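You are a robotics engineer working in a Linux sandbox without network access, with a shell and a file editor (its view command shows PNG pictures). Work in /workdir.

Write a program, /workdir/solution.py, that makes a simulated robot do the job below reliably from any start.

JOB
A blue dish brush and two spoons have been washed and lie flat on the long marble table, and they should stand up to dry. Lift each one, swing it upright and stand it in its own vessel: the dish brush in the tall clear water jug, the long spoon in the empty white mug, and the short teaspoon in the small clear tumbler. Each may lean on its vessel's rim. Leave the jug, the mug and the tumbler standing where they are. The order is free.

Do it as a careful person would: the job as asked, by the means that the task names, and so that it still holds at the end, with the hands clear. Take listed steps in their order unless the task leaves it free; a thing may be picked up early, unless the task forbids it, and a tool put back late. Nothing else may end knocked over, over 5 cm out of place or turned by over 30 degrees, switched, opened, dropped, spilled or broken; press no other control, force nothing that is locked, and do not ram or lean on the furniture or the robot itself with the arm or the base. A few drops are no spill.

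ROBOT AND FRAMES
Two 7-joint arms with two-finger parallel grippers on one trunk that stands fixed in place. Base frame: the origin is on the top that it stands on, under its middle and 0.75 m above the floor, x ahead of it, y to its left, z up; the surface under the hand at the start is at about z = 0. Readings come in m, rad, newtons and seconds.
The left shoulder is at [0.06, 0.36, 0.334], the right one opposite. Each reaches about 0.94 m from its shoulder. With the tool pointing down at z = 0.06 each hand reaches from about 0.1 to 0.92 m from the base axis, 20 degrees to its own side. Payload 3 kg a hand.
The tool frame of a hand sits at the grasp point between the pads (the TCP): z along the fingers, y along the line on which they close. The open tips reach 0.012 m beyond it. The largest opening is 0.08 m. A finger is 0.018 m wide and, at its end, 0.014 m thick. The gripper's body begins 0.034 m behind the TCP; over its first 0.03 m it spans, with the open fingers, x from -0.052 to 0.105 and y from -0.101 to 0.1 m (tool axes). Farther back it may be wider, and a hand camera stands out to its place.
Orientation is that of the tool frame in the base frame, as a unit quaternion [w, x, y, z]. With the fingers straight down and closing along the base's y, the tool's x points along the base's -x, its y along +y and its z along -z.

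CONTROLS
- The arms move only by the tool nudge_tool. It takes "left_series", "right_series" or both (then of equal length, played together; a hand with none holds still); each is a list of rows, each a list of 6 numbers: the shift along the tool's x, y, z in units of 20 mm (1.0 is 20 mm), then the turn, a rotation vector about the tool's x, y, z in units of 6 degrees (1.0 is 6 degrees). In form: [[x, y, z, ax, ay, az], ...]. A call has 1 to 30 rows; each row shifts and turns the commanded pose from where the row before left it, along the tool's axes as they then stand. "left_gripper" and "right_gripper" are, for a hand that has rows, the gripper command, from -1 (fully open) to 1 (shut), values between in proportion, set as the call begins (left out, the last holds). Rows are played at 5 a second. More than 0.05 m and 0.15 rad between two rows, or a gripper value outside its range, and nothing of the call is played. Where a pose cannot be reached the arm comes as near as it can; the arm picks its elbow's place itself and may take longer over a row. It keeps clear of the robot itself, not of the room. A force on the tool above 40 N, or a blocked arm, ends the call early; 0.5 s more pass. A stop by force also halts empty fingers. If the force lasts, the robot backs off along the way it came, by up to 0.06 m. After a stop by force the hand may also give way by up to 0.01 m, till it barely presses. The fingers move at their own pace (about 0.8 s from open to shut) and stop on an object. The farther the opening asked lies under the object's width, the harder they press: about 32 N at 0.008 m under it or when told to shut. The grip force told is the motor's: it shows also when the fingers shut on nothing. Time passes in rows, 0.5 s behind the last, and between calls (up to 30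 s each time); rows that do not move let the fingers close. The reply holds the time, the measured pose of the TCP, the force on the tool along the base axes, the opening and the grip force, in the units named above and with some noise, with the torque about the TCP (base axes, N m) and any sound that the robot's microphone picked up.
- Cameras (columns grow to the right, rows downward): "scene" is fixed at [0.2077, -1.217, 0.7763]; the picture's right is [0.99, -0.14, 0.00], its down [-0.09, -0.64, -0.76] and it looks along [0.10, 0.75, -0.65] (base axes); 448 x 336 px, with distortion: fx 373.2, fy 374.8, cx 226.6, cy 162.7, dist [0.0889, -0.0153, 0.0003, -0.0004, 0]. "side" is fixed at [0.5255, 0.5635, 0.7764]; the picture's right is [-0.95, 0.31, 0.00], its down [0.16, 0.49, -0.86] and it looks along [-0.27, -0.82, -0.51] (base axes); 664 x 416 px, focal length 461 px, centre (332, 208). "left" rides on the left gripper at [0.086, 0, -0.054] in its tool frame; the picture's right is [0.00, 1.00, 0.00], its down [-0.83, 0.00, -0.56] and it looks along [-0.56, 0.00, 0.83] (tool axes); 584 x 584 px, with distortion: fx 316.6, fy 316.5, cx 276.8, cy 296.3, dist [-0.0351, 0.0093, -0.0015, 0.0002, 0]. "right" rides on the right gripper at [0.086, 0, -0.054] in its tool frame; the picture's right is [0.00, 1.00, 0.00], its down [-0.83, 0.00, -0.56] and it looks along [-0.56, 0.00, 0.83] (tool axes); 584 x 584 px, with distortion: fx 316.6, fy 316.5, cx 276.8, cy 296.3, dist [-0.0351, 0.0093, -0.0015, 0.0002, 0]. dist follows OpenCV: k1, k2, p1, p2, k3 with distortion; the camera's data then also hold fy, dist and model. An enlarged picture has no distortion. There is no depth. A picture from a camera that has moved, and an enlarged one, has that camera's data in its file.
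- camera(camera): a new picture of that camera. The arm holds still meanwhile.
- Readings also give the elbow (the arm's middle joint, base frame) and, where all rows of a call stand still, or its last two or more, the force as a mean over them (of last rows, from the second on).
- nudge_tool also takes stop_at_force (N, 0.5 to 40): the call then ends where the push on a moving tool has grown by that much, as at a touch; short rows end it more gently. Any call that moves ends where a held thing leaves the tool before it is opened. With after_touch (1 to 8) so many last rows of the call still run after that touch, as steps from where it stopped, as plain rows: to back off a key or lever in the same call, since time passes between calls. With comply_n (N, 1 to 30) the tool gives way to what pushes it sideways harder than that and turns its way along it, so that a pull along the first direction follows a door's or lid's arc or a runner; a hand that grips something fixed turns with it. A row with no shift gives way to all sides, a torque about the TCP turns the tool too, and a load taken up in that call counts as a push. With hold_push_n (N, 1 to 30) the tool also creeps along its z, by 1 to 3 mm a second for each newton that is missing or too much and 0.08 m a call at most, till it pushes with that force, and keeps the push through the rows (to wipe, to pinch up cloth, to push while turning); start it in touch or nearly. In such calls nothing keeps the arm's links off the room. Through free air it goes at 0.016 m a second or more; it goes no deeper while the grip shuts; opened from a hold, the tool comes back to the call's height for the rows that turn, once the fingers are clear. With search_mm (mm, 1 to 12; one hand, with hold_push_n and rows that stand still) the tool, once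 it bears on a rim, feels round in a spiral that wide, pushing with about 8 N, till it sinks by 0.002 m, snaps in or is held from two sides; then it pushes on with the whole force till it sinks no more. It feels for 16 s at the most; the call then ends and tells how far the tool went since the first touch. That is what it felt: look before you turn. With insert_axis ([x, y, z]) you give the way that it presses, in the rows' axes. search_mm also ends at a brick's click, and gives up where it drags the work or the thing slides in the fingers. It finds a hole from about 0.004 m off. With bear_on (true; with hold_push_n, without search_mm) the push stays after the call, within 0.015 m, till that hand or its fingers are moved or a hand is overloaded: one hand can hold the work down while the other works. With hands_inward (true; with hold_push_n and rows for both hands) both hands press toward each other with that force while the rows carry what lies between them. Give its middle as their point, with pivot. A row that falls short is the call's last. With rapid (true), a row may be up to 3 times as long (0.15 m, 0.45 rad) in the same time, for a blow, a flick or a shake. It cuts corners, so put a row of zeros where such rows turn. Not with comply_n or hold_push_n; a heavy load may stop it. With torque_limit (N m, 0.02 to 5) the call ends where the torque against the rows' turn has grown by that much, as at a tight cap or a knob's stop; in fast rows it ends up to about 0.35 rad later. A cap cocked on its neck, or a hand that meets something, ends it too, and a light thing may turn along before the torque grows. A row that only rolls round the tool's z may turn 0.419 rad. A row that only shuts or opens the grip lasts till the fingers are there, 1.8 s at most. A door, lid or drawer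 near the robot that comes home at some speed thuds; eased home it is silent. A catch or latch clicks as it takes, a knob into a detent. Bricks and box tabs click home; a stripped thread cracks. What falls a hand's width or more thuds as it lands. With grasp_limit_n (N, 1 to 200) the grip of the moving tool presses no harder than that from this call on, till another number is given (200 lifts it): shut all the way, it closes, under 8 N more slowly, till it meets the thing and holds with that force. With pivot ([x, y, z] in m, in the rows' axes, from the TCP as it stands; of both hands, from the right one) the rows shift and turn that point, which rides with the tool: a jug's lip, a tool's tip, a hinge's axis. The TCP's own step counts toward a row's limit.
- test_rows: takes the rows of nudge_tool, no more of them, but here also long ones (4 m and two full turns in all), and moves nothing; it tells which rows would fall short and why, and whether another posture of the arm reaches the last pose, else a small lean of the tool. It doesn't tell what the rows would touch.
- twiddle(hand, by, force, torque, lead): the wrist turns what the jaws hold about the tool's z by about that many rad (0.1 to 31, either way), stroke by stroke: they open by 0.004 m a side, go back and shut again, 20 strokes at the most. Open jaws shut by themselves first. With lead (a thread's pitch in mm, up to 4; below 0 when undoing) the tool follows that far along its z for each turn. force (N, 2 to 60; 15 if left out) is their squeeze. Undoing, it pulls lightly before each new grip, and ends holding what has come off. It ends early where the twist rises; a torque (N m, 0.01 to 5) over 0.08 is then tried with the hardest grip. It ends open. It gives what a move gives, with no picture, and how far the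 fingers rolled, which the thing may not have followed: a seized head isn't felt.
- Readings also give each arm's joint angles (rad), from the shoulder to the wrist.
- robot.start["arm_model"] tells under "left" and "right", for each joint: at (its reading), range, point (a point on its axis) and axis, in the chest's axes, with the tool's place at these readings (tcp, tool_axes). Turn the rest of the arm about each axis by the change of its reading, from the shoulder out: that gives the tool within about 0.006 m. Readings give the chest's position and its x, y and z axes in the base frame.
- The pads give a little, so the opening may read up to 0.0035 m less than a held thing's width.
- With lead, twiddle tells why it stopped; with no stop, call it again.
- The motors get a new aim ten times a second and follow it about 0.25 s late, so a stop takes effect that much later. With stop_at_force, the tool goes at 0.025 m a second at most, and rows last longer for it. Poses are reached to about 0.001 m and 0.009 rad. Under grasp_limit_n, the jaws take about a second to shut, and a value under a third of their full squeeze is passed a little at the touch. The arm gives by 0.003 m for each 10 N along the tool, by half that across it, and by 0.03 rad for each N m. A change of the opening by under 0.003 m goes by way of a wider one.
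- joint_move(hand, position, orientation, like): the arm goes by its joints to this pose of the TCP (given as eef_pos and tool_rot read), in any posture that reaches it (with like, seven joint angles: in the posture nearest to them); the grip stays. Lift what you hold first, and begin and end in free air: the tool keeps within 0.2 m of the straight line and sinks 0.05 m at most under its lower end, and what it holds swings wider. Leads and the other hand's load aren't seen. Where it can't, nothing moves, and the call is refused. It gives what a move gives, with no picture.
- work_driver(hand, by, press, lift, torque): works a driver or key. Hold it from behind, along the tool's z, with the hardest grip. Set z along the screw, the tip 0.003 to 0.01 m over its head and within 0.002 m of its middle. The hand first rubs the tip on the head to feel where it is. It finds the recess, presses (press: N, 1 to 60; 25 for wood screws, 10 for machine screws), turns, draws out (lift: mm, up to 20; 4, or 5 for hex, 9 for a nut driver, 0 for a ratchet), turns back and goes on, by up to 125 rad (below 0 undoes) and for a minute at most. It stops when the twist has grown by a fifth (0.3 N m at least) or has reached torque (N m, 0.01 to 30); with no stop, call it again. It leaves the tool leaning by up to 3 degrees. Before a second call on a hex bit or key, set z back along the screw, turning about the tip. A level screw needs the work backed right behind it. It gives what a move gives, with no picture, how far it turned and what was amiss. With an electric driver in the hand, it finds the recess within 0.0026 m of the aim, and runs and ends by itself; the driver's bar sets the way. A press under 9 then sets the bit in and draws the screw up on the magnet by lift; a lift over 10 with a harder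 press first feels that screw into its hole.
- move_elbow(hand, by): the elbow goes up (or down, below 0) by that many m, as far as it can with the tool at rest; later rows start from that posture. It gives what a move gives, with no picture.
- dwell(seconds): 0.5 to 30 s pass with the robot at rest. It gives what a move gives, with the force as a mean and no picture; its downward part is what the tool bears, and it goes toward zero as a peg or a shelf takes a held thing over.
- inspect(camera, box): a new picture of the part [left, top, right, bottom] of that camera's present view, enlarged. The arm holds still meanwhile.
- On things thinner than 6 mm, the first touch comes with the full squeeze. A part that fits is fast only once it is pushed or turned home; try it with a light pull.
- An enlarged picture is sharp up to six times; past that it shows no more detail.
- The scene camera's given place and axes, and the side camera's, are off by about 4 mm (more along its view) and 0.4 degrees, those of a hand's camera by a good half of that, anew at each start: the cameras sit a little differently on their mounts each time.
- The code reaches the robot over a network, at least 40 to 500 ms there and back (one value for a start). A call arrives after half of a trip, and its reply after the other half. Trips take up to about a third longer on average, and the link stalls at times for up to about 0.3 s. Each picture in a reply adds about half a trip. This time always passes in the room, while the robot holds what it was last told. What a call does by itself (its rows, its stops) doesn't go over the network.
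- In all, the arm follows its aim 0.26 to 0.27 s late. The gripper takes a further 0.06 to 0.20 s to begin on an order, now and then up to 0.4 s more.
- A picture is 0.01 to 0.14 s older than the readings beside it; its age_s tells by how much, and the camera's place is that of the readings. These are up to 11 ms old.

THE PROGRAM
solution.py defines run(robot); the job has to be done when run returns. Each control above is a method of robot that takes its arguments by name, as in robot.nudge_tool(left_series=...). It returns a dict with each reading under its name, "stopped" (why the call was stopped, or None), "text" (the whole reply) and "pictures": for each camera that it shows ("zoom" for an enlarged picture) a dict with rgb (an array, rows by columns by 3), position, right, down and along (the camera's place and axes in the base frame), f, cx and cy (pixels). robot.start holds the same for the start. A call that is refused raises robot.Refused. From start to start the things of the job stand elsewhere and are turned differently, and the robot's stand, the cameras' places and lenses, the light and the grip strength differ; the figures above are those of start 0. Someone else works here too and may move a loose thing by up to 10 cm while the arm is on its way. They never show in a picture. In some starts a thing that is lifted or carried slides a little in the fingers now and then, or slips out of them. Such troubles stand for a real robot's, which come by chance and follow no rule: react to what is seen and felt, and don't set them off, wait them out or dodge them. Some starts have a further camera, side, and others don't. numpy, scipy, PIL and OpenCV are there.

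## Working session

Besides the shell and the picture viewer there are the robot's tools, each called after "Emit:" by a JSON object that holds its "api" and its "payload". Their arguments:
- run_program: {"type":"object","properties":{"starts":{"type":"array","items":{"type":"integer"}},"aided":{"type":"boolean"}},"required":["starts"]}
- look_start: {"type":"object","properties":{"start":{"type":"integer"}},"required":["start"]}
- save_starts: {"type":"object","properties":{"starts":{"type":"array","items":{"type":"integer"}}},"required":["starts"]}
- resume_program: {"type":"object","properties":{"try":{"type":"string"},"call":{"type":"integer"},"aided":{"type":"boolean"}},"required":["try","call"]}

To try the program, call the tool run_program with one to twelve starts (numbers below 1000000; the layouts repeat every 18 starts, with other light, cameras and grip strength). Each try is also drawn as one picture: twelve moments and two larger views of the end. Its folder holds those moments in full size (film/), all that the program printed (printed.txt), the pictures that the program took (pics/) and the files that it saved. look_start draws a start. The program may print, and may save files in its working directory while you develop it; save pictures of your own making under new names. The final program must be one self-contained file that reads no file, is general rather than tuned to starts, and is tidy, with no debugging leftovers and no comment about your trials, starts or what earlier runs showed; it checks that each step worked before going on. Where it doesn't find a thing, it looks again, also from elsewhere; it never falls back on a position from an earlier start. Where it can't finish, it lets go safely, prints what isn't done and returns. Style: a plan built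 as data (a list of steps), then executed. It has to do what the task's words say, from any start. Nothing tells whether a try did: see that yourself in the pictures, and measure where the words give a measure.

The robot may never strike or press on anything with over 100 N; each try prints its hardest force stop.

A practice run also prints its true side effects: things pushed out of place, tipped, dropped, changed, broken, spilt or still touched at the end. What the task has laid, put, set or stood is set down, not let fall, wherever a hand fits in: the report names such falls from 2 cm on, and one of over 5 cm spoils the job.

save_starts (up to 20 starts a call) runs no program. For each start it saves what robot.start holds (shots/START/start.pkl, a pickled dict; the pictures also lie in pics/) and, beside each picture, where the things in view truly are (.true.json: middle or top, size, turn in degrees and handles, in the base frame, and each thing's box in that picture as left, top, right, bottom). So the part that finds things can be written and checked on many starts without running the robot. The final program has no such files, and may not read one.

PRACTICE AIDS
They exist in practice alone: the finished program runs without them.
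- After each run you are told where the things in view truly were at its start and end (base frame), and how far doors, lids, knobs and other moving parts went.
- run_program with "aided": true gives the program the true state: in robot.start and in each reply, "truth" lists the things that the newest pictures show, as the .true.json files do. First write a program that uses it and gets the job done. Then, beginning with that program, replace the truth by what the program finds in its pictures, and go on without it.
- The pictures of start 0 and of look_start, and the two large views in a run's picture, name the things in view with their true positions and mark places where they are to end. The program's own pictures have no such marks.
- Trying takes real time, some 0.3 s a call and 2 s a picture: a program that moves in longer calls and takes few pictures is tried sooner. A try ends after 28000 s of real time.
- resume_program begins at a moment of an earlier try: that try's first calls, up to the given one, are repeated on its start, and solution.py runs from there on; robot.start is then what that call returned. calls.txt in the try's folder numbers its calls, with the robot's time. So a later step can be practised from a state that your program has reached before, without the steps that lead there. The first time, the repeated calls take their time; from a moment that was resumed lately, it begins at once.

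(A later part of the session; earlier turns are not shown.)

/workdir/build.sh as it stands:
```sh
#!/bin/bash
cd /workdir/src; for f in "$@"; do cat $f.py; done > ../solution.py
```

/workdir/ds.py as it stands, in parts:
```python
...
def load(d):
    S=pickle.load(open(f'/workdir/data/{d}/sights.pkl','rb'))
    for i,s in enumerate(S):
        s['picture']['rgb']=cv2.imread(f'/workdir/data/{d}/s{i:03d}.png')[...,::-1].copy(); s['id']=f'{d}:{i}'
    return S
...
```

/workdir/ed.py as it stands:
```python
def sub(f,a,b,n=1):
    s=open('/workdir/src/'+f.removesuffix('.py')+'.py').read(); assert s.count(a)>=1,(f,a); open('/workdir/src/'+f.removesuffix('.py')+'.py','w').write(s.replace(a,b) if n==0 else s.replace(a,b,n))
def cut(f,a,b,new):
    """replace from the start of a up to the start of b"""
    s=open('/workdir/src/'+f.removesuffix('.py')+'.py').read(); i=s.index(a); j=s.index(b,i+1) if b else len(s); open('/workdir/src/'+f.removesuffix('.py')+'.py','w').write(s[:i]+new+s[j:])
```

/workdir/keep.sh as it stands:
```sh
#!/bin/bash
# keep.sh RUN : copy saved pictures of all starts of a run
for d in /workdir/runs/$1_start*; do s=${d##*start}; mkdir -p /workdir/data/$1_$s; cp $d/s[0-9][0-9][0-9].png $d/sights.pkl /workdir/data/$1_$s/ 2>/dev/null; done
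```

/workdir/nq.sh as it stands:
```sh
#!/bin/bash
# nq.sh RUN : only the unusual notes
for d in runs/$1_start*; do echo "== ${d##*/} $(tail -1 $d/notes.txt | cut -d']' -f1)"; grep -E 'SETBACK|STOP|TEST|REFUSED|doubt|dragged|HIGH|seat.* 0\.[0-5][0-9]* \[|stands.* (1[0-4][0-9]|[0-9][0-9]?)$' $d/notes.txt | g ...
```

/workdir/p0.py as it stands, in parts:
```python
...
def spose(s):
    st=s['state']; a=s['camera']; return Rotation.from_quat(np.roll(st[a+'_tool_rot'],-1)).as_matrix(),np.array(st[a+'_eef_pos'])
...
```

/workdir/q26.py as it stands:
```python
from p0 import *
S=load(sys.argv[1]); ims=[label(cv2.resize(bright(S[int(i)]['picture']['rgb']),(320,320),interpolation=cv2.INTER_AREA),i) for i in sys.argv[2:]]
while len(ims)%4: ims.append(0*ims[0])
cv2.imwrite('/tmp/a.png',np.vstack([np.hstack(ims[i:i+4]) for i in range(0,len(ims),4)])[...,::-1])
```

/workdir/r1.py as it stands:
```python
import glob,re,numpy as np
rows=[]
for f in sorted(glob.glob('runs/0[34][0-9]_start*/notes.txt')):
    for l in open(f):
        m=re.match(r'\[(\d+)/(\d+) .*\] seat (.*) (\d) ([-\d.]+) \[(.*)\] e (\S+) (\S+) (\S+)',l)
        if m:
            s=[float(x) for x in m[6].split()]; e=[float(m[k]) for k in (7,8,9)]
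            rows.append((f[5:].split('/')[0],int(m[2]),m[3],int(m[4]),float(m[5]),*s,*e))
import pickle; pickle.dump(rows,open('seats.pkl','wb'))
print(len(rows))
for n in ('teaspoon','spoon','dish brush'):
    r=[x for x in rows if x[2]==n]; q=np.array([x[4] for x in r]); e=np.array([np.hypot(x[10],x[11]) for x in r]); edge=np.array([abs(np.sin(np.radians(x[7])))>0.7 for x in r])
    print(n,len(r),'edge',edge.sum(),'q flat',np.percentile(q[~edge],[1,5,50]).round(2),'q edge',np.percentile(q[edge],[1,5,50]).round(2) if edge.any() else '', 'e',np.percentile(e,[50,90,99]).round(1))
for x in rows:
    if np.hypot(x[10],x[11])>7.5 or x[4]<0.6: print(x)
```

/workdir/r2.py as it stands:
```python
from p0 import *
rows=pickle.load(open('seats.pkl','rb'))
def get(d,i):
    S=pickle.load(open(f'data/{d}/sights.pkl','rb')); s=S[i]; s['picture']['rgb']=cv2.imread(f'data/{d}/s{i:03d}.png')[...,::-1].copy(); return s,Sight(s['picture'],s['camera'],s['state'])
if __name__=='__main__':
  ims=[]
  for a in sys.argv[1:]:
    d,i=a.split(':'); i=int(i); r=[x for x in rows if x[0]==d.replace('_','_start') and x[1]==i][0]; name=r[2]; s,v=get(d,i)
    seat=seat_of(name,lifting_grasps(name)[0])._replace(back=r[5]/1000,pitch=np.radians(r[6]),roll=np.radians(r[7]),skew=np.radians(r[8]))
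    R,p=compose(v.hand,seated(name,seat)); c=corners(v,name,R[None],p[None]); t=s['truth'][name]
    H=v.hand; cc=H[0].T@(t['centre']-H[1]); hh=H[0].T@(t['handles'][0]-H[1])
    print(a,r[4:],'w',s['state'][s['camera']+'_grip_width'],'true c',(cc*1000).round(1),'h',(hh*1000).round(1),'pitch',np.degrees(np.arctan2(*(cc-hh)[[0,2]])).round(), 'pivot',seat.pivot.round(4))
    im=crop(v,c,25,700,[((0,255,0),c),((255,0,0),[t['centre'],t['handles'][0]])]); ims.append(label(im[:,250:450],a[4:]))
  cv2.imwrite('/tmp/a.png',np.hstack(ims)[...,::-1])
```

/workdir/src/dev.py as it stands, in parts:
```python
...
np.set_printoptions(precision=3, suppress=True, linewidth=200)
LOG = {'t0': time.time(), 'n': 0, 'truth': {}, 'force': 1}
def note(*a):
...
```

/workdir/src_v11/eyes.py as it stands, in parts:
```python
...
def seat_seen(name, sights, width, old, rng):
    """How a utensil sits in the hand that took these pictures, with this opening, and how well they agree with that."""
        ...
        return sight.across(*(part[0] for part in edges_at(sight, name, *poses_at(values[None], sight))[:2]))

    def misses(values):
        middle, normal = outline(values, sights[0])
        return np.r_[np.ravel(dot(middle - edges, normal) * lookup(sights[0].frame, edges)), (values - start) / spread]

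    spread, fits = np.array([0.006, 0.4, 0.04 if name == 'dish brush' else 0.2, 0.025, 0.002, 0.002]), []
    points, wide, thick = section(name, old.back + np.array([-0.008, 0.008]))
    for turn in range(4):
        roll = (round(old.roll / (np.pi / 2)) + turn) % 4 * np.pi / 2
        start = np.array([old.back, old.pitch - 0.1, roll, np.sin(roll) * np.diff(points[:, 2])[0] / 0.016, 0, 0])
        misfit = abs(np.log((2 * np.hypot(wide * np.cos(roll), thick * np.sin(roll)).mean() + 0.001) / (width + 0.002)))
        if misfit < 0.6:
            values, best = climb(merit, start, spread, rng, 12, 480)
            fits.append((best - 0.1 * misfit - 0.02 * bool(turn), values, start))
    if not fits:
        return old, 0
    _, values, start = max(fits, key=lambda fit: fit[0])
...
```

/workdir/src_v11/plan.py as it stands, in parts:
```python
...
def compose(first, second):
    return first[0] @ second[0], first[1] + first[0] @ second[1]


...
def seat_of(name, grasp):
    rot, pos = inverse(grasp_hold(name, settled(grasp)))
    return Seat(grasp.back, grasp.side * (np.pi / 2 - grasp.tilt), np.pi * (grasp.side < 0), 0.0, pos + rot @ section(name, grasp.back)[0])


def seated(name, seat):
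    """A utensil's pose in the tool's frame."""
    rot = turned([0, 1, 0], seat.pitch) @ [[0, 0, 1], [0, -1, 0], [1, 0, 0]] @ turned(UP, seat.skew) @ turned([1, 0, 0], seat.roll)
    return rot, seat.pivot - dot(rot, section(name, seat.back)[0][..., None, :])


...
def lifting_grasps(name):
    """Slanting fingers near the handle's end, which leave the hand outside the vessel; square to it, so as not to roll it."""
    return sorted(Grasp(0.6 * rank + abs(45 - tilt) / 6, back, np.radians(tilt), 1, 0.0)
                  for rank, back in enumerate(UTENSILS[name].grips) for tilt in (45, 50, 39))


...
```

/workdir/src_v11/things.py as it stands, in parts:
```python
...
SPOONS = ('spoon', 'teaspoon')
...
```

Emit:
{"api": "run_program", "payload": {"starts": [327,328,329,330,331,332], "aided": true}}

```text
start 327: the program ran to its end; ended at 1172 s after 729 calls; force stops 0; side effects: none; picture: runs/042_start327/film.png
truly, at the start (base frame, m): dish brush middle [0.243, -0.19, 0.02], turned 19.0 degrees; water jug middle [0.383, -0.389, 0.105], turned 1.0 degrees; spoon middle [0.148, 0.179, 0.009], turned 113.0 degrees; mug middle [0.598, -0.259, 0.048], turned 163.0 degrees; teaspoon middle [0.05, -0.136, 0.007], turned 90.0 degrees; tumbler middle [0.268, -0.014, 0.046], turned -67.0 degrees; bamboo lid middle [0.41, 0.2, 0.085], turned -93.0 degrees
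truly, at the end (base frame, m): dish brush middle [0.379, -0.387, 0.123], turned -170.0 degrees; water jug middle [0.383, -0.389, 0.105], turned 1.0 degrees; spoon middle [0.617, -0.291, 0.083], turned 99.0 degrees; mug middle [0.598, -0.259, 0.048], turned 163.0 degrees; teaspoon middle [0.262, -0.025, 0.067], turned 67.0 degrees; tumbler middle [0.268, -0.014, 0.046], turned -67.0 degrees
The teaspoon stands in the tumbler.
The spoon stands in the mug.
The dish brush stands in the water jug.

start 328: the program ran to its end; ended at 780 s after 451 calls; force stops 0; side effects: none; picture: runs/042_start328/film.png
truly, at the start (base frame, m): dish brush middle [0.287, -0.19, 0.02], turned 81.0 degrees; water jug middle [0.592, -0.351, 0.105], turned 174.0 degrees; spoon middle [0.042, 0.146, 0.009], turned -33.0 degrees; mug middle [0.59, -0.071, 0.048], turned -101.0 degrees; teaspoon middle [0.162, -0.035, 0.007], turned 106.0 degrees; tumbler middle [0.351, 0.031, 0.046], turned -54.0 degrees; bamboo lid middle [0.41, 0.25, 0.085], turned -93.0 degrees; bamboo lid middle [0.585, 0.32, 0.085], turned -88.0 degrees; tissue middle [0.407, 0.25, 0.068]
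truly, at the end (base frame, m): dish brush middle [0.586, -0.337, 0.129], turned -46.0 degrees; water jug middle [0.592, -0.351, 0.105], turned 174.0 degrees; spoon middle [0.61, -0.032, 0.083], turned -125.0 degrees; mug middle [0.59, -0.071, 0.048], turned -101.0 degrees; teaspoon middle [0.34, 0.024, 0.067], turned 32.0 degrees; tumbler middle [0.351, 0.031, 0.046], turned -54.0 degrees
The teaspoon stands in the tumbler.
The spoon stands in the mug.
The dish brush stands in the water jug.

start 329: the program ran to its end; ended at 716 s after 441 calls; force stops 0; side effects: none; picture: runs/042_start329/film.png
truly, at the start (base frame, m): dish brush middle [0.247, -0.348, 0.02], turned -116.0 degrees; water jug middle [0.537, -0.422, 0.105], turned -44.0 degrees; spoon middle [0.109, 0.131, 0.009], turned 74.0 degrees; mug middle [0.426, -0.222, 0.048], turned 174.0 degrees; teaspoon middle [0.242, -0.133, 0.007], turned 113.0 degrees; tumbler middle [0.47, -0.083, 0.046], turned -79.0 degrees; bamboo lid middle [0.41, 0.1, 0.085], turned -93.0 degrees; tissue middle [0.407, 0.1, 0.068]; bamboo lid middle [0.585, 0.17, 0.085], turned -88.0 degrees
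truly, at the end (base frame, m): dish brush middle [0.505, -0.375, 0.128], turned -41.0 degrees; water jug middle [0.537, -0.422, 0.105], turned -44.0 degrees; spoon middle [0.417, -0.222, 0.083], turned 1.0 degrees; mug middle [0.426, -0.222, 0.048], turned 174.0 degrees; teaspoon middle [0.449, -0.1, 0.077], turned 46.0 degrees; tumbler middle [0.47, -0.083, 0.046], turned -79.0 degrees
The teaspoon stands in the tumbler.
The spoon stands in the mug.
The dish brush stands in the water jug.

start 330: the program ran to its end; ended at 893 s after 532 calls; force stops 0; side effects: none; picture: runs/042_start330/film.png
truly, at the start (base frame, m): dish brush middle [0.227, -0.58, 0.02], turned -11.0 degrees; water jug middle [0.55, -0.779, 0.105], turned -155.0 degrees; spoon middle [0.231, -0.183, 0.009], turned 142.0 degrees; mug middle [0.603, -0.595, 0.048], turned 48.0 degrees; teaspoon middle [-0.065, -0.462, 0.007], turned 81.0 degrees; tumbler middle [0.413, -0.441, 0.046], turned -122.0 degrees
truly, at the end (base frame, m): dish brush middle [0.556, -0.793, 0.127], turned 53.0 degrees; water jug middle [0.55, -0.779, 0.105], turned -155.0 degrees; spoon middle [0.595, -0.635, 0.083], turned 104.0 degrees; mug middle [0.603, -0.595, 0.048], turned 48.0 degrees; teaspoon middle [0.402, -0.448, 0.067], turned 46.0 degrees; tumbler middle [0.413, -0.441, 0.046], turned -122.0 degrees; bamboo lid middle [0.41, -0.2, 0.085], turned -93.0 degrees
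The teaspoon stands in the tumbler.
The spoon stands in the mug.
The dish brush stands in the water jug.

start 331: the program ran to its end; ended at 760 s after 427 calls; force stops 0; side effects: none; picture: runs/042_start331/film.png
truly, at the start (base frame, m): dish brush middle [0.254, -0.601, 0.02], turned 39.0 degrees; water jug middle [0.606, -0.579, 0.105], turned 180.0 degrees; spoon middle [0.073, -0.224, 0.009], turned 144.0 degrees; mug middle [0.505, -0.31, 0.048], turned -51.0 degrees; teaspoon middle [0.164, -0.022, 0.007], turned -89.0 degrees; tumbler middle [0.594, -0.144, 0.046], turned 27.0 degrees; bamboo lid middle [0.41, 0.0, 0.085], turned -93.0 degrees; bamboo lid middle [0.585, 0.07, 0.085], turned -88.0 degrees; tissue middle [0.407, 0.0, 0.068]
truly, at the end (base frame, m): dish brush middle [0.603, -0.566, 0.127], turned -25.0 degrees; water jug middle [0.606, -0.579, 0.105], turned 180.0 degrees; spoon middle [0.502, -0.27, 0.082], turned -106.0 degrees; mug middle [0.505, -0.31, 0.048], turned -51.0 degrees; teaspoon middle [0.603, -0.152, 0.068], turned 134.0 degrees; tumbler middle [0.594, -0.144, 0.046], turned 27.0 degrees
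The teaspoon stands in the tumbler.
The spoon stands in the mug.
The dish brush stands in the water jug.

start 332: the program ran to its end; ended at 656 s after 432 calls; force stops 0; side effects: none; picture: runs/042_start332/film.png
truly, at the start (base frame, m): dish brush middle [0.268, -0.431, 0.02], turned -127.0 degrees; water jug middle [0.596, -0.489, 0.105], turned -163.0 degrees; spoon middle [0.223, 0.139, 0.009], turned 38.0 degrees; mug middle [0.623, -0.108, 0.048], turned -178.0 degrees; teaspoon middle [0.083, -0.155, 0.007], turned 178.0 degrees; tumbler middle [0.278, -0.196, 0.046], turned -80.0 degrees; bamboo lid middle [0.41, 0.1, 0.085], turned -93.0 degrees; tissue middle [0.407, 0.1, 0.068]; bamboo lid middle [0.585, 0.17, 0.085], turned -88.0 degrees; tissue box middle [0.41, 0.1, 0.041], turned -93.0 degrees
truly, at the end (base frame, m): dish brush middle [0.6, -0.499, 0.125], turned 38.0 degrees; water jug middle [0.596, -0.489, 0.105], turned -163.0 degrees; spoon middle [0.657, -0.085, 0.083], turned -126.0 degrees; mug middle [0.623, -0.108, 0.048], turned -178.0 degrees; teaspoon middle [0.268, -0.205, 0.067], turned 58.0 degrees; tumbler middle [0.278, -0.196, 0.046], turned -80.0 degrees
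The teaspoon stands in the tumbler.
The spoon stands in the mug.
The dish brush stands in the water jug.
```

```bash
cd /workdir && ./keep.sh 042 && ./nq.sh 042
```

```text
== 042_start327 [716/136 1053s 899M
86/24 seat spoon 2 0.591 [57. 43.  4.  1.] e 4 -0 1|86/24 !! the spoon sits badly in the fingers|113/28 STOP nudge_tool in row 10 the held thing left the tool|113/28 !! the spoon slipped out of the fingers|130/32 STOP nudge_tool in row 14 the held thing left the tool|130/32 !! the spoon slipped out of the fingers|183/43 !! the spoon sits badly in the fingers|250/52 !! the brush sits badly in the fingers|354/68 STOP nudge_tool in row 10 the held thing left the tool|354/68 !! the tsp slipped out of the fingers|376/74 REFUSED joint_move it found no way there; nothing moved|381/74 STOP joint_move the held thing left the tool|381/74 !! the tsp slipped out of the fingers|385/76 stands tsp 0|389/78 stands tsp 0|393/80 stands tsp 38|411/85 dragged [ 0.074 -0.031 -0.   ] -0.001 None|432/88 !! the fingers did not shut on the tsp|459/94 !! the spoon sits badly in the fingers|484/99 STOP nudge_tool in row 14 the held thing left the tool|484/99 !! the spoon slipped out of the fingers|533/110 seat spoon 2 0.568 [56. 42. 21.  3.] e 5 -1 -1|548/113 stands spoon 121|586/118 doubt tumbler 0.247 1.172|640/125 !! the tsp sits badly in the fingers|716/136 REFUSED joint_move it found no way there; nothing moved|
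== 042_start328 [447/86 715s 258M
100/21 STOP nudge_tool in row 8 the held thing left the tool|100/21 !! the tsp slipped out of the fingers|135/29 !! the tsp slipped out of the fingers|169/37 !! the tsp sits badly in the fingers|288/57 seat spoon 2 0.555 [57. 34.  2.  0.] e 1 1 -0|288/57 !! the spoon sits badly in the fingers|329/64 seat spoon 2 0.599 [ 54.  43. 183.   0.] e 4 -1 1|400/76 !! the brush sits badly in the fingers|
== 042_start329 [437/90 710s 255M
89/22 STOP nudge_tool in row 10 the held thing left the tool|89/22 !! the tsp slipped out of the fingers|107/27 STOP nudge_tool in row 9 the held thing left the tool|107/27 !! the tsp slipped out of the fingers|124/32 !! the tsp slipped out of the fingers|164/41 !! the tsp sits badly in the fingers|174/41 STOP nudge_tool in row 17 the held thing left the tool|224/50 !! the spoon sits badly in the fingers|347/72 !! there is no clear way for the left arm|388/79 !! the brush sits badly in the fingers|389/79 STOP nudge_tool in row 1 the held thing left the tool|390/79 !! the brush slipped out of the fingers|
== 042_start330 [526/107 834s 259M
102/30 !! the tsp sits badly in the fingers|208/49 !! the spoon sits badly in the fingers|308/68 !! the brush sits badly in the fingers|352/75 !! something was in the way into the jug|420/88 !! something was in the way into the jug|454/93 !! something was in the way into the jug|526/107 doubt mug 0.048 0.973|
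== 042_start331 [422/84 674s 1025M
131/33 !! the tsp sits badly in the fingers|210/45 dragged [ 0.111  0.046 -0.   ] -0.001 None|237/52 !! the spoon sits badly in the fingers|297/62 doubt tumbler 0.047 1.013|367/74 !! the brush sits badly in the fingers|
== 042_start332 [427/84 655s 278M
135/29 !! the tsp sits badly in the fingers|163/34 STOP nudge_tool in row 9 the held thing left the tool|163/34 !! the tsp slipped out of the fingers|259/53 !! the spoon sits badly in the fingers|377/74 !! the brush sits badly in the fingers|
```

```bash
cd /workdir && grep -nE '^\[(3[0-9][0-9]|4[0-9][0-9]|5[0-9][0-9])/' runs/042_start330/notes.txt | grep -v "close dish" | cut -c1-120; python3 rl.py 042_start330 349 355 | cut -c1-200; python3 rl.py 042_start330 418 421 | cut -c1-200;  python3 rl.py 042_start330 452 455 | cut -c1-200; python3 q26.py 042_330 74 75 87 88 92 93 103 104
```

```text
90:[305/67 474s 259M] seat dish brush 1 0.901 [30. 46.  2. -0.] e 0 -1 2
91:[305/67 474s 259M] close water jug False 0.654 0.417 e 4 5 47
92:[308/68 480s 259M] seat dish brush 2 0.952 [30. 45.  2. -0.] e 0 -1 1
93:[308/68 480s 259M] SETBACK the dish brush sits badly in the fingers
94:[323/68 513s 259M] guess dish brush 0.65 1 e -1 -0 -0
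96:[325/69 516s 259M] lift right dish brush (0.0, 0.029, 0.785, 1.0, 0.0) 1.336
100:[336/72 528s 259M] width 0.024 None
101:[338/73 533s 259M] seat dish brush 1 1.074 [ 34.  68. 180.  -1.] e -3 1 -16
102:[338/73 534s 259M] place 4.425
103:[345/74 546s 259M] seat dish brush 1 0.91 [ 33.  67. 181.  -1.] e -4 1 -15
104:[345/74 546s 259M] close water jug False 0.772 0.421 e 7 -3 141
105:[348/75 553s 259M] seat dish brush 2 0.985 [ 33.  67. 180.  -1.] e -3 1 -15
106:[352/75 559s 259M] SETBACK something was in the way into the water jug
107:[364/75 587s 259M] guess water jug 0.65 1 e 7 -3 -2
108:[367/76 590s 259M] close water jug False 0.8 0.814 e -1 -4 -60
109:[367/76 590s 259M] guess water jug 0.805 0.814 e -1 -4 -59
110:[370/77 594s 259M] close water jug False 0.971 1.019 e -2 -3 -63
111:[370/77 594s 259M] guess mug 0.65 1 e -0 4
112:[373/78 597s 259M] close mug False 0.721 1.157 e 3 4
113:[373/78 597s 259M] guess mug 0.72 1.156 e 3 4
114:[377/79 601s 259M] close mug False 0.788 1.187 e 2 3
115:[383/80 606s 259M] guess mug 0.841 2.823 e 2 3
116:[386/81 609s 259M] close mug False 0.776 0.949 e 3 4
117:[386/81 609s 259M] guess dish brush 0.65 1 e -2 -1 -1
119:[390/82 614s 259M] lift right dish brush (0.0, 0.029, 0.785, 1.0, 0.0) 1.905
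123:[403/85 628s 259M] width 0.024 None
124:[405/86 633s 259M] seat dish brush 1 1.099 [ 32.  68. 180.  -1.] e -3 1 -16
125:[405/86 633s 259M] place 5.73
126:[413/87 652s 259M] seat dish brush 1 0.981 [ 33.  67. 181.  -0.] e -4 1 -15
127:[413/87 652s 259M] close water jug False 0.872 0.442 e 6 2 -13
128:[416/88 660s 259M] seat dish brush 2 1.013 [ 33.  68. 180.  -0.] e -4 0 -16
129:[420/88 667s 259M] SETBACK something was in the way into the water jug
130:[422/88 670s 259M] guess mug 0.65 1 e 3 4
131:[431/89 684s 259M] close mug False 0.902 0.788 e -0 4
132:[431/89 684s 259M] guess water jug 0.65 1 e 6 2 -63
133:[436/90 692s 259M] close water jug False 0.809 0.775 e 3 -3 5
134:[436/90 692s 259M] guess water jug 0.778 0.775 e 3 -3 -11
135:[441/91 700s 259M] close water jug False 1.041 0.676 e -1 -1 -4
136:[441/91 701s 259M] place 5.977
137:[447/92 710s 259M] seat dish brush 1 0.933 [ 33.  68. 181.  -1.] e -3 2 -16
138:[447/92 711s 259M] close water jug False 0.732 0.42 e 4 -6 -82
139:[450/93 718s 259M] seat dish brush 2 0.96 [ 33.  68. 180.  -1.] e -3 0 -16
140:[454/93 724s 259M] SETBACK something was in the way into the water jug
141:[468/93 758s 259M] guess water jug 0.65 1 e 4 -6 -4
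142:[473/94 763s 259M] close water jug False 0.898 0.81 e -2 -3 -65
143:[473/94 763s 259M] guess water jug 0.938 0.81 e -2 -1 16
144:[475/95 765s 259M] close water jug False 0.837 1.012 e -3 -3 1
145:[475/95 765s 259M] guess mug 0.65 1 e -0 4
146:[478/96 768s 259M] close mug False 0.811 0.982 e -2 6
147:[478/96 768s 259M] guess mug 0.807 0.983 e -3 6
148:[482/97 771s 259M] close mug False 0.874 1.108 e 2 -0
149:[482/97 771s 259M] guess dish brush 0.65 1 e -2 -2 0
151:[485/98 775s 259M] lift right dish brush (0.0, 0.029, 0.785, 1.0, 0.0) 2.138
155:[497/101 786s 259M] width 0.024 -0.0
156:[499/102 791s 259M] seat dish brush 1 1.061 [30. 46.  0. -1.] e 0 -1 2
157:[499/102 791s 259M] place 7.297
158:[508/103 805s 259M] seat dish brush 1 0.935 [31. 46.  0. -1.] e -1 -1 3
159:[508/103 806s 259M] close water jug False 0.797 0.45 e 5 5 -1
160:[511/104 811s 259M] seat dish brush 2 0.957 [30. 46. -0. -1.] e 0 -1 1
161:[516/105 820s 259M] close water jug False 0.707 0.417 e 6 4 1
162:[519/105 827s 259M] floor 0.003
163:[526/107 834s 259M] doubt mug 0.048 0.973
164:[526/107 834s 259M] stands dish brush 318
349 test_r r rows 22 g None f None 
350 nudge_ r rows 1 g None f None t 599.3 p [ 0.57  -0.769  0.452] w 0.024 ff 31.9 F [-0.5, 0.9, -1.7] q 
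351 nudge_ r rows 28 g None f 3 t 601.7 p [ 0.57  -0.769  0.42 ] w 0.024 ff 31.6 F [0.1, 0.4, -0.6] q  STOP stopped in row 8 (right hand): the force on the tool changed by as muc
352 nudge_ r rows 22 g None f 3 t 602.9 p [ 0.57  -0.769  0.42 ] w 0.024 ff 32.2 F [0.1, 0.8, -0.1] q  STOP stopped in row 2 (right hand): the force on the tool changed by as muc
353 nudge_ r rows 3 g 1.0 f None t 604.2 p [ 0.571 -0.769  0.42 ] w 0.024 ff 31.5 F [-0.6, -1.1, 0.2] q 
354 nudge_ r rows 3 g None f None t 605.6 p [ 0.569 -0.769  0.452] w 0.024 ff 31.6 F [1.0, 0.3, -0.1] q 
355 joint_ r t 608.5 p [ 0.544 -0.773  0.468] w 0.024 ff 32.0 F [0.7, -0.3, 0.4] q 
418 nudge_ r rows 1 g None f None t 712.6 p [ 0.571 -0.771  0.452] w 0.0239 ff 32.3 F [0.3, -0.1, -0.1] q 
419 nudge_ r rows 28 g None f 3 t 715.0 p [ 0.571 -0.771  0.42 ] w 0.0239 ff 32.6 F [-0.3, 0.7, 1.2] q  STOP stopped in row 9 (right hand): the force on the tool changed by as muc
420 nudge_ r rows 22 g None f 3 t 716.2 p [ 0.571 -0.771  0.42 ] w 0.0239 ff 32.0 F [0.4, -0.1, 1.5] q  STOP stopped in row 2 (right hand): the force on the tool changed by as muc
421 nudge_ r rows 3 g 1.0 f None t 717.6 p [ 0.571 -0.771  0.42 ] w 0.0239 ff 31.8 F [-0.8, 0.0, 0.2] q 
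452 nudge_ r rows 1 g None f None t 757.1 p [ 0.569 -0.768  0.453] w 0.0239 ff 31.9 F [0.5, 1.1, -0.6] q 
453 nudge_ r rows 28 g None f 3 t 759.5 p [ 0.569 -0.768  0.421] w 0.0239 ff 31.9 F [-0.6, 0.7, 0.4] q  STOP stopped in row 8 (right hand): the force on the tool changed by as muc
454 nudge_ r rows 22 g None f 3 t 760.6 p [ 0.569 -0.768  0.421] w 0.0238 ff 31.6 F [-0.4, -0.3, 0.8] q  STOP stopped in row 2 (right hand): the force on the tool changed by as muc
455 nudge_ r rows 3 g 1.0 f None t 762.0 p [ 0.569 -0.768  0.421] w 0.0238 ff 32.5 F [-0.8, 1.0, 0.7] q 
```

View /tmp/a.png

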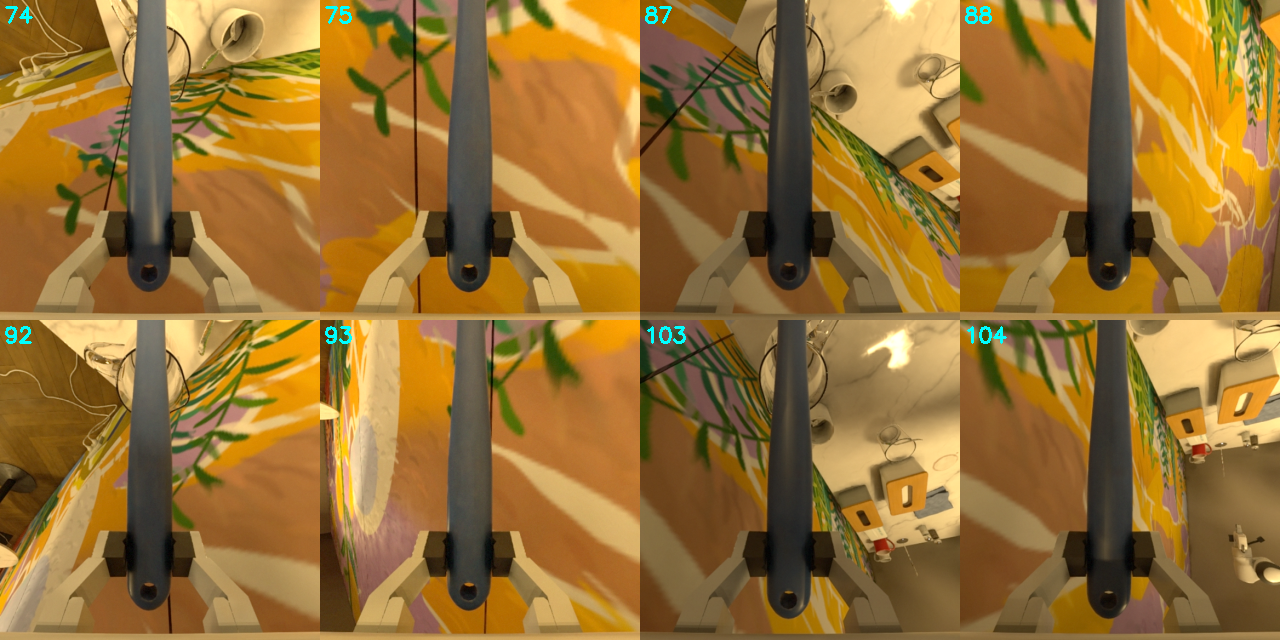

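```bash
cd /workdir && grep -E "dish brush.* lie " runs/0[234]*/notes.txt | sed -E 's/runs\/([0-9]+)_start([0-9]+)\/notes.txt:\[[0-9]+\/([0-9]+).*lie /\1_\2:\3 /' | tr '\n' '|'; echo; python3 r1.py >/dev/null; python3 - <<'E'
import pickle,numpy as np
rows=pickle.load(open('/workdir/seats.pkl','rb'))
b=[r for r in rows if r[2]=='dish brush']
print(len(b),'pitch',np.percentile([r[6] for r in b],[0,2,10,50,90]), 'roll odd',[(r[0][4:],r[1],r[6],r[7],r[11]) for r in b if abs(r[7])>20 and abs(r[7]-360)>20])
for n in ('teaspoon','spoon'):
    s=[r for r in rows if r[2]==n and abs(np.sin(np.radians(r[7])))<0.7 and r[4]>0 and r[9]<30]
    for flip in (0,1):
        t=[r for r in s if (np.cos(np.radians(r[7]))<0)==flip]; print(n,flip,len(t),'ez',np.percentile([r[11] for r in t],[0,5,50,95,100]),'ex',np.percentile([r[9] for r in t],[0,5,50,95,100]),'pitch',np.percentile([r[6] for r in t],[0,5,50,95,100]))
E
```

```text
036_227:116 140/0|036_227:133 -100/0|042_329:79 0/138|042_329:80 140/138|042_329:80 140/138|042_329:81 140/138|042_329:82 140/138|042_329:83 140/138|042_329:84 140/138|
206 pitch [33. 35. 42. 45. 47.] roll odd [('start204', 50, 67.0, 179.0, -13.0), ('start327', 57, 44.0, 179.0, 6.0), ('start327', 58, 45.0, 179.0, 4.0), ('start327', 59, 44.0, 179.0, 5.0), ('start329', 85, 60.0, 90.0, -1.0), ('start329', 86, 47.0, 90.0, 1.0), ('start329', 87, 58.0, 78.0, 0.0), ('start330', 73, 68.0, 180.0, -16.0), ('start330', 74, 67.0, 181.0, -15.0), ('start330', 75, 67.0, 180.0, -15.0), ('start330', 86, 68.0, 180.0, -16.0), ('start330', 87, 67.0, 181.0, -15.0), ('start330', 88, 68.0, 180.0, -16.0), ('start330', 92, 68.0, 181.0, -16.0), ('start330', 93, 68.0, 180.0, -16.0)]
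teaspoon 0 148 ez [-6.  -2.  -1.   3.3 14. ] ex [-7.  0.  2.  5.  8.] pitch [ 4.   20.35 44.   50.   66.  ]
teaspoon 1 33 ez [ 2.   3.   5.   9.4 10. ] ex [1.  2.2 5.  8.  9. ] pitch [24.  32.6 42.  50.4 51. ]
spoon 0 166 ez [-8. -3.  0.  1.  5.] ex [-7.   -0.75  2.    5.    9.  ] pitch [28. 35. 43. 49. 53.]
spoon 1 20 ez [-5.   -2.15  2.    4.05  5.  ] ex [3.   3.   4.5  7.05 8.  ] pitch [38.   42.75 47.   48.05 49.  ]
```

```bash
cd /workdir && cat > e_.py <<'E'
from ed import *
sub('eyes','''    for turn in range(4):
''','''    for turn in range(4) if name in SPOONS else (0, 1, 3):  # of the brush only the handle shows, which looks alike upside down
''')
sub('dev',"'force': 1}","'force': 0}")
E
python3 e_.py; grep -nE '^\[(3[5-9][0-9]|4[0-3][0-9])/' runs/042_start327/notes.txt | cut -c1-120; python3 rl.py 042_start327 369 382 | cut -c1-150; grep -nE '/(5[5-9]|60) ' runs/042_start327/notes.txt | cut -c1-120; python3 q26.py 042_327 73 74 75 81 57 58 113 118
```

```text
99:[352/68 553s 248M] close teaspoon False 0.948 1.5 e 3 -2 2
100:[353/68 554s 248M] width 0.006 None
101:[354/68 556s 248M] STOP nudge_tool stopped in row 10 (right hand): the held thing left the tool; the commanded pose 
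102:[354/68 556s 248M] SETBACK the teaspoon slipped out of the fingers
103:[355/68 557s 248M] guess teaspoon 0.65 1 e 18 -0 1
104:[357/69 559s 248M] close teaspoon False 1.166 1.438 e 2 3 0
105:[357/69 559s 248M] guess teaspoon 1.168 1.438 e 2 3 0
106:[360/70 562s 248M] close teaspoon False 0.864 1.5 e 3 2 0
107:[360/70 565s 248M] lift right teaspoon (1.433, 0.028, 0.873, 1.0, 0.0) 4.524
108:[366/71 570s 248M] close teaspoon False 1.034 1.5 e 1 1 0
109:[368/72 573s 248M] close teaspoon False 1.024 1.5 e 3 -0 0
110:[372/73 577s 248M] close teaspoon False 0.995 1.5 e 4 -1 0
111:[373/73 578s 248M] width 0.006 None
112:[375/74 582s 248M] seat teaspoon 1 1.123 [29. 38. -4. -0.] e 5 0 -1
113:[375/74 582s 248M] place 2.445
114:[376/74 585s 248M] REFUSED joint_move it found no way there; nothing moved
115:[381/74 591s 248M] STOP joint_move stopped (right hand): the held thing left the tool; the commanded pose is now the
116:[381/74 591s 248M] SETBACK the teaspoon slipped out of the fingers
117:[385/76 595s 248M] stands teaspoon 0
118:[389/78 599s 248M] stands teaspoon 0
119:[393/80 603s 248M] stands teaspoon 38
120:[393/80 603s 248M] guess teaspoon 0.65 1 e 121 59 -23
121:[396/81 606s 248M] close teaspoon False 0.205 1.271 e 82 40 -133
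122:[396/81 606s 248M] guess teaspoon 0.834 1.315 e -2 5 2
123:[400/83 611s 248M] close teaspoon True 0.874 1.5 e 1 2 1
124:[400/83 619s 899M] drag right teaspoon 6.059 [0.005 0.129 0.032] [-0.405 -0.05  -0.913] [ 0.074 -0.031  0.   ]
125:[405/84 625s 899M] close teaspoon False 0.764 1.111 e 1 0 4
126:[407/85 628s 899M] close teaspoon False 0.952 1.059 e 3 -1 3
127:[410/85 630s 899M] touch 0.0
128:[411/85 633s 899M] dragged [ 0.074 -0.031 -0.   ] -0.001 None
129:[412/85 634s 899M] guess teaspoon 0.65 1 e 3 2 5
130:[416/86 638s 899M] close teaspoon False 1.224 1.488 e -2 1 0
131:[416/86 642s 899M] shift right teaspoon (3.1, 0.018, 0.349, 1.0, -0.209) skim Spot(centre=array([ 0.178, -0.002,  0.
132:[427/87 653s 899M] close teaspoon False 0.543 1.5 e 1 -1 -2
133:[431/88 659s 899M] close teaspoon False 0.672 1.267 e 2 -3 0
134:[432/88 660s 899M] width 0.0 None
135:[432/88 660s 899M] SETBACK the fingers did not shut on the teaspoon
136:[434/88 663s 899M] guess spoon 0.65 1 e 4 17 19
369 nudge_ r rows 9 g None f 4 t 615.5 p [ 0.165 -0.153  0.035] w 0.0322 ff 0.0 F [-1.1, 0.0, 0.1] q 
370 nudge_ r rows 4 g None f 3 t 617.0 p [ 0.165 -0.153  0.018] w 0.0322 ff 0.0 F [-0.3, 0.1, -0.4] q 
371 nudge_ r rows 2 g None f 3 t 618.1 p [ 0.165 -0.153  0.016] w 0.0322 ff 0.1 F [-0.4, -0.2, -0.7] q 
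372 camera r 
373 nudge_ r rows 3 g 1.0 f None t 620.5 p [ 0.165 -0.153  0.016] w 0.0064 ff 41.1 F [-0.7, -0.8, -0.1] q 
374 nudge_ r rows 12 g None f None t 623.7 p [ 0.165 -0.154  0.133] w 0.0064 ff 40.3 F [0.0, 0.2, -0.4] q 
375 camera r 
376 joint_ r t 626.7 p [ 0.101 -0.153  0.145] w 0.0064 ff 40.9 F [1.3, 1.5, 0.3] q 
376 joint_move REFUSED it found no way there; nothing moved
377 test_r r rows 22 g None f None 
378 nudge_ r rows 11 g None f None t 630.0 p [ 0.08  -0.129  0.168] w 0.0064 ff 40.4 F [-0.2, -0.2, -0.3] q 
379 joint_ r t 631.7 p [ 0.1   -0.107  0.182] w 0.0064 ff 41.0 F [-0.2, 0.1, -0.5] q 
380 joint_ r t 633.1 p [ 0.135 -0.066  0.198] w 0.0064 ff 41.1 F [-0.1, 0.4, -0.5] q 
381 joint_ r t 635.2 p [ 0.191 -0.016  0.228] w 0.0001 ff 32.3 F [-1.2, 0.1, -0.6] q  STOP stopped (right hand): the held thing left the tool; the com
382 nudge_ r rows 3 g 0.39749999999999996 f None t 636.7 p [ 0.191 -0.016  0.228] w 0.0238 ff 0.0 F [-0.1, 0.9, 0.0] q 
80:[274/55 442s 248M] close dish brush False 0.921 1.422 e 1 -2 0
81:[278/56 447s 248M] close dish brush False 0.963 0.956 e 1 -3 -0
82:[279/56 448s 248M] width 0.024 None
83:[281/57 453s 248M] seat dish brush 1 1.028 [ 28.  44. 179.  -0.] e 3 1 6
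84:[281/57 454s 248M] place 3.538
85:[289/58 467s 248M] seat dish brush 1 0.899 [ 28.  45. 179.   0.] e 3 1 4
86:[289/58 467s 248M] close water jug False 0.883 0.498 e 2 -2 3
87:[292/59 473s 248M] seat dish brush 2 0.916 [ 27.  44. 179.   0.] e 3 1 5
88:[297/60 483s 248M] close water jug False 0.718 0.423 e -1 -2 -10
89:[300/60 491s 248M] floor -0.005
```

View /tmp/a.png

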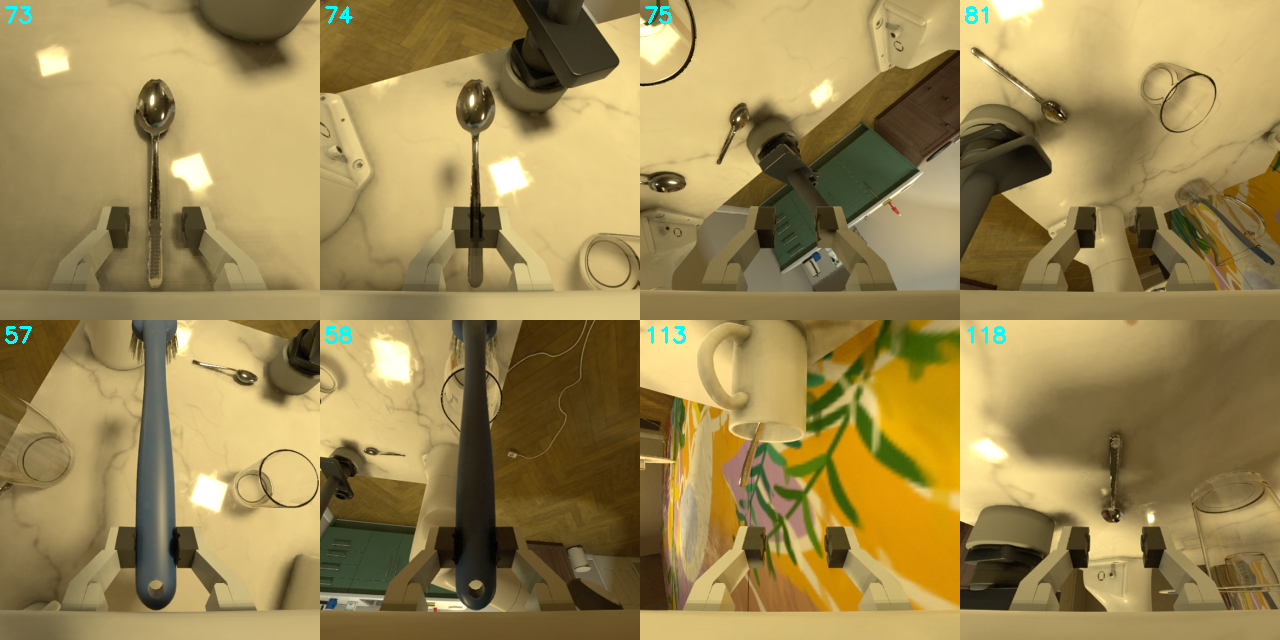

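```bash
cd /workdir && export OMP_NUM_THREADS=1 && cat > r6.py <<'E'
from r2 import *
for a in sys.argv[1:]:
    d,i=a.split(':'); s,v=get(d,int(i)); name='dish brush'; t=s['truth'][name]
    seat,q=seat_seen(name,[v],s['state'][s['camera']+'_grip_width'],seat_of(name,lifting_grasps(name)[0]),rng); R,p=compose(spose(s),seated(name,seat))
    print(a,round(q,2),np.r_[1000*seat.back,np.degrees(seat[1:4])].round(),((p+R@[0,0,0.02]-t['centre'])@R*1000).round())
E
python3 r6.py 042_330:73 042_330:75 042_330:87 042_327:57 042_327:58 033_204:50 038_309:72 037_304:73; ./build.sh kin cam body rig things plan room sight shapes eyes dev job main
```

```text
042_330:73 1.02 [27. 45.  0. -1.] [ 1. -1.  0.]
042_330:75 0.99 [28. 47.  1. -0.] [-1. -1.  3.]
042_330:87 0.95 [27. 47. -0. -0.] [-2. -1.  4.]
042_327:57 0.96 [27. 32. -1. -0.] [ 5. -1. -1.]
042_327:58 0.7 [27. 32.  2.  0.] [ 4. -1. -1.]
033_204:50 1.09 [32. 45. -0. -1.] [ 1. -1.  1.]
038_309:72 0.76 [20. 33. -6. -0.] [ 5.  2. -9.]
037_304:73 1.0 [23. 39. -8. -1.] [  5.   1. -11.]
```

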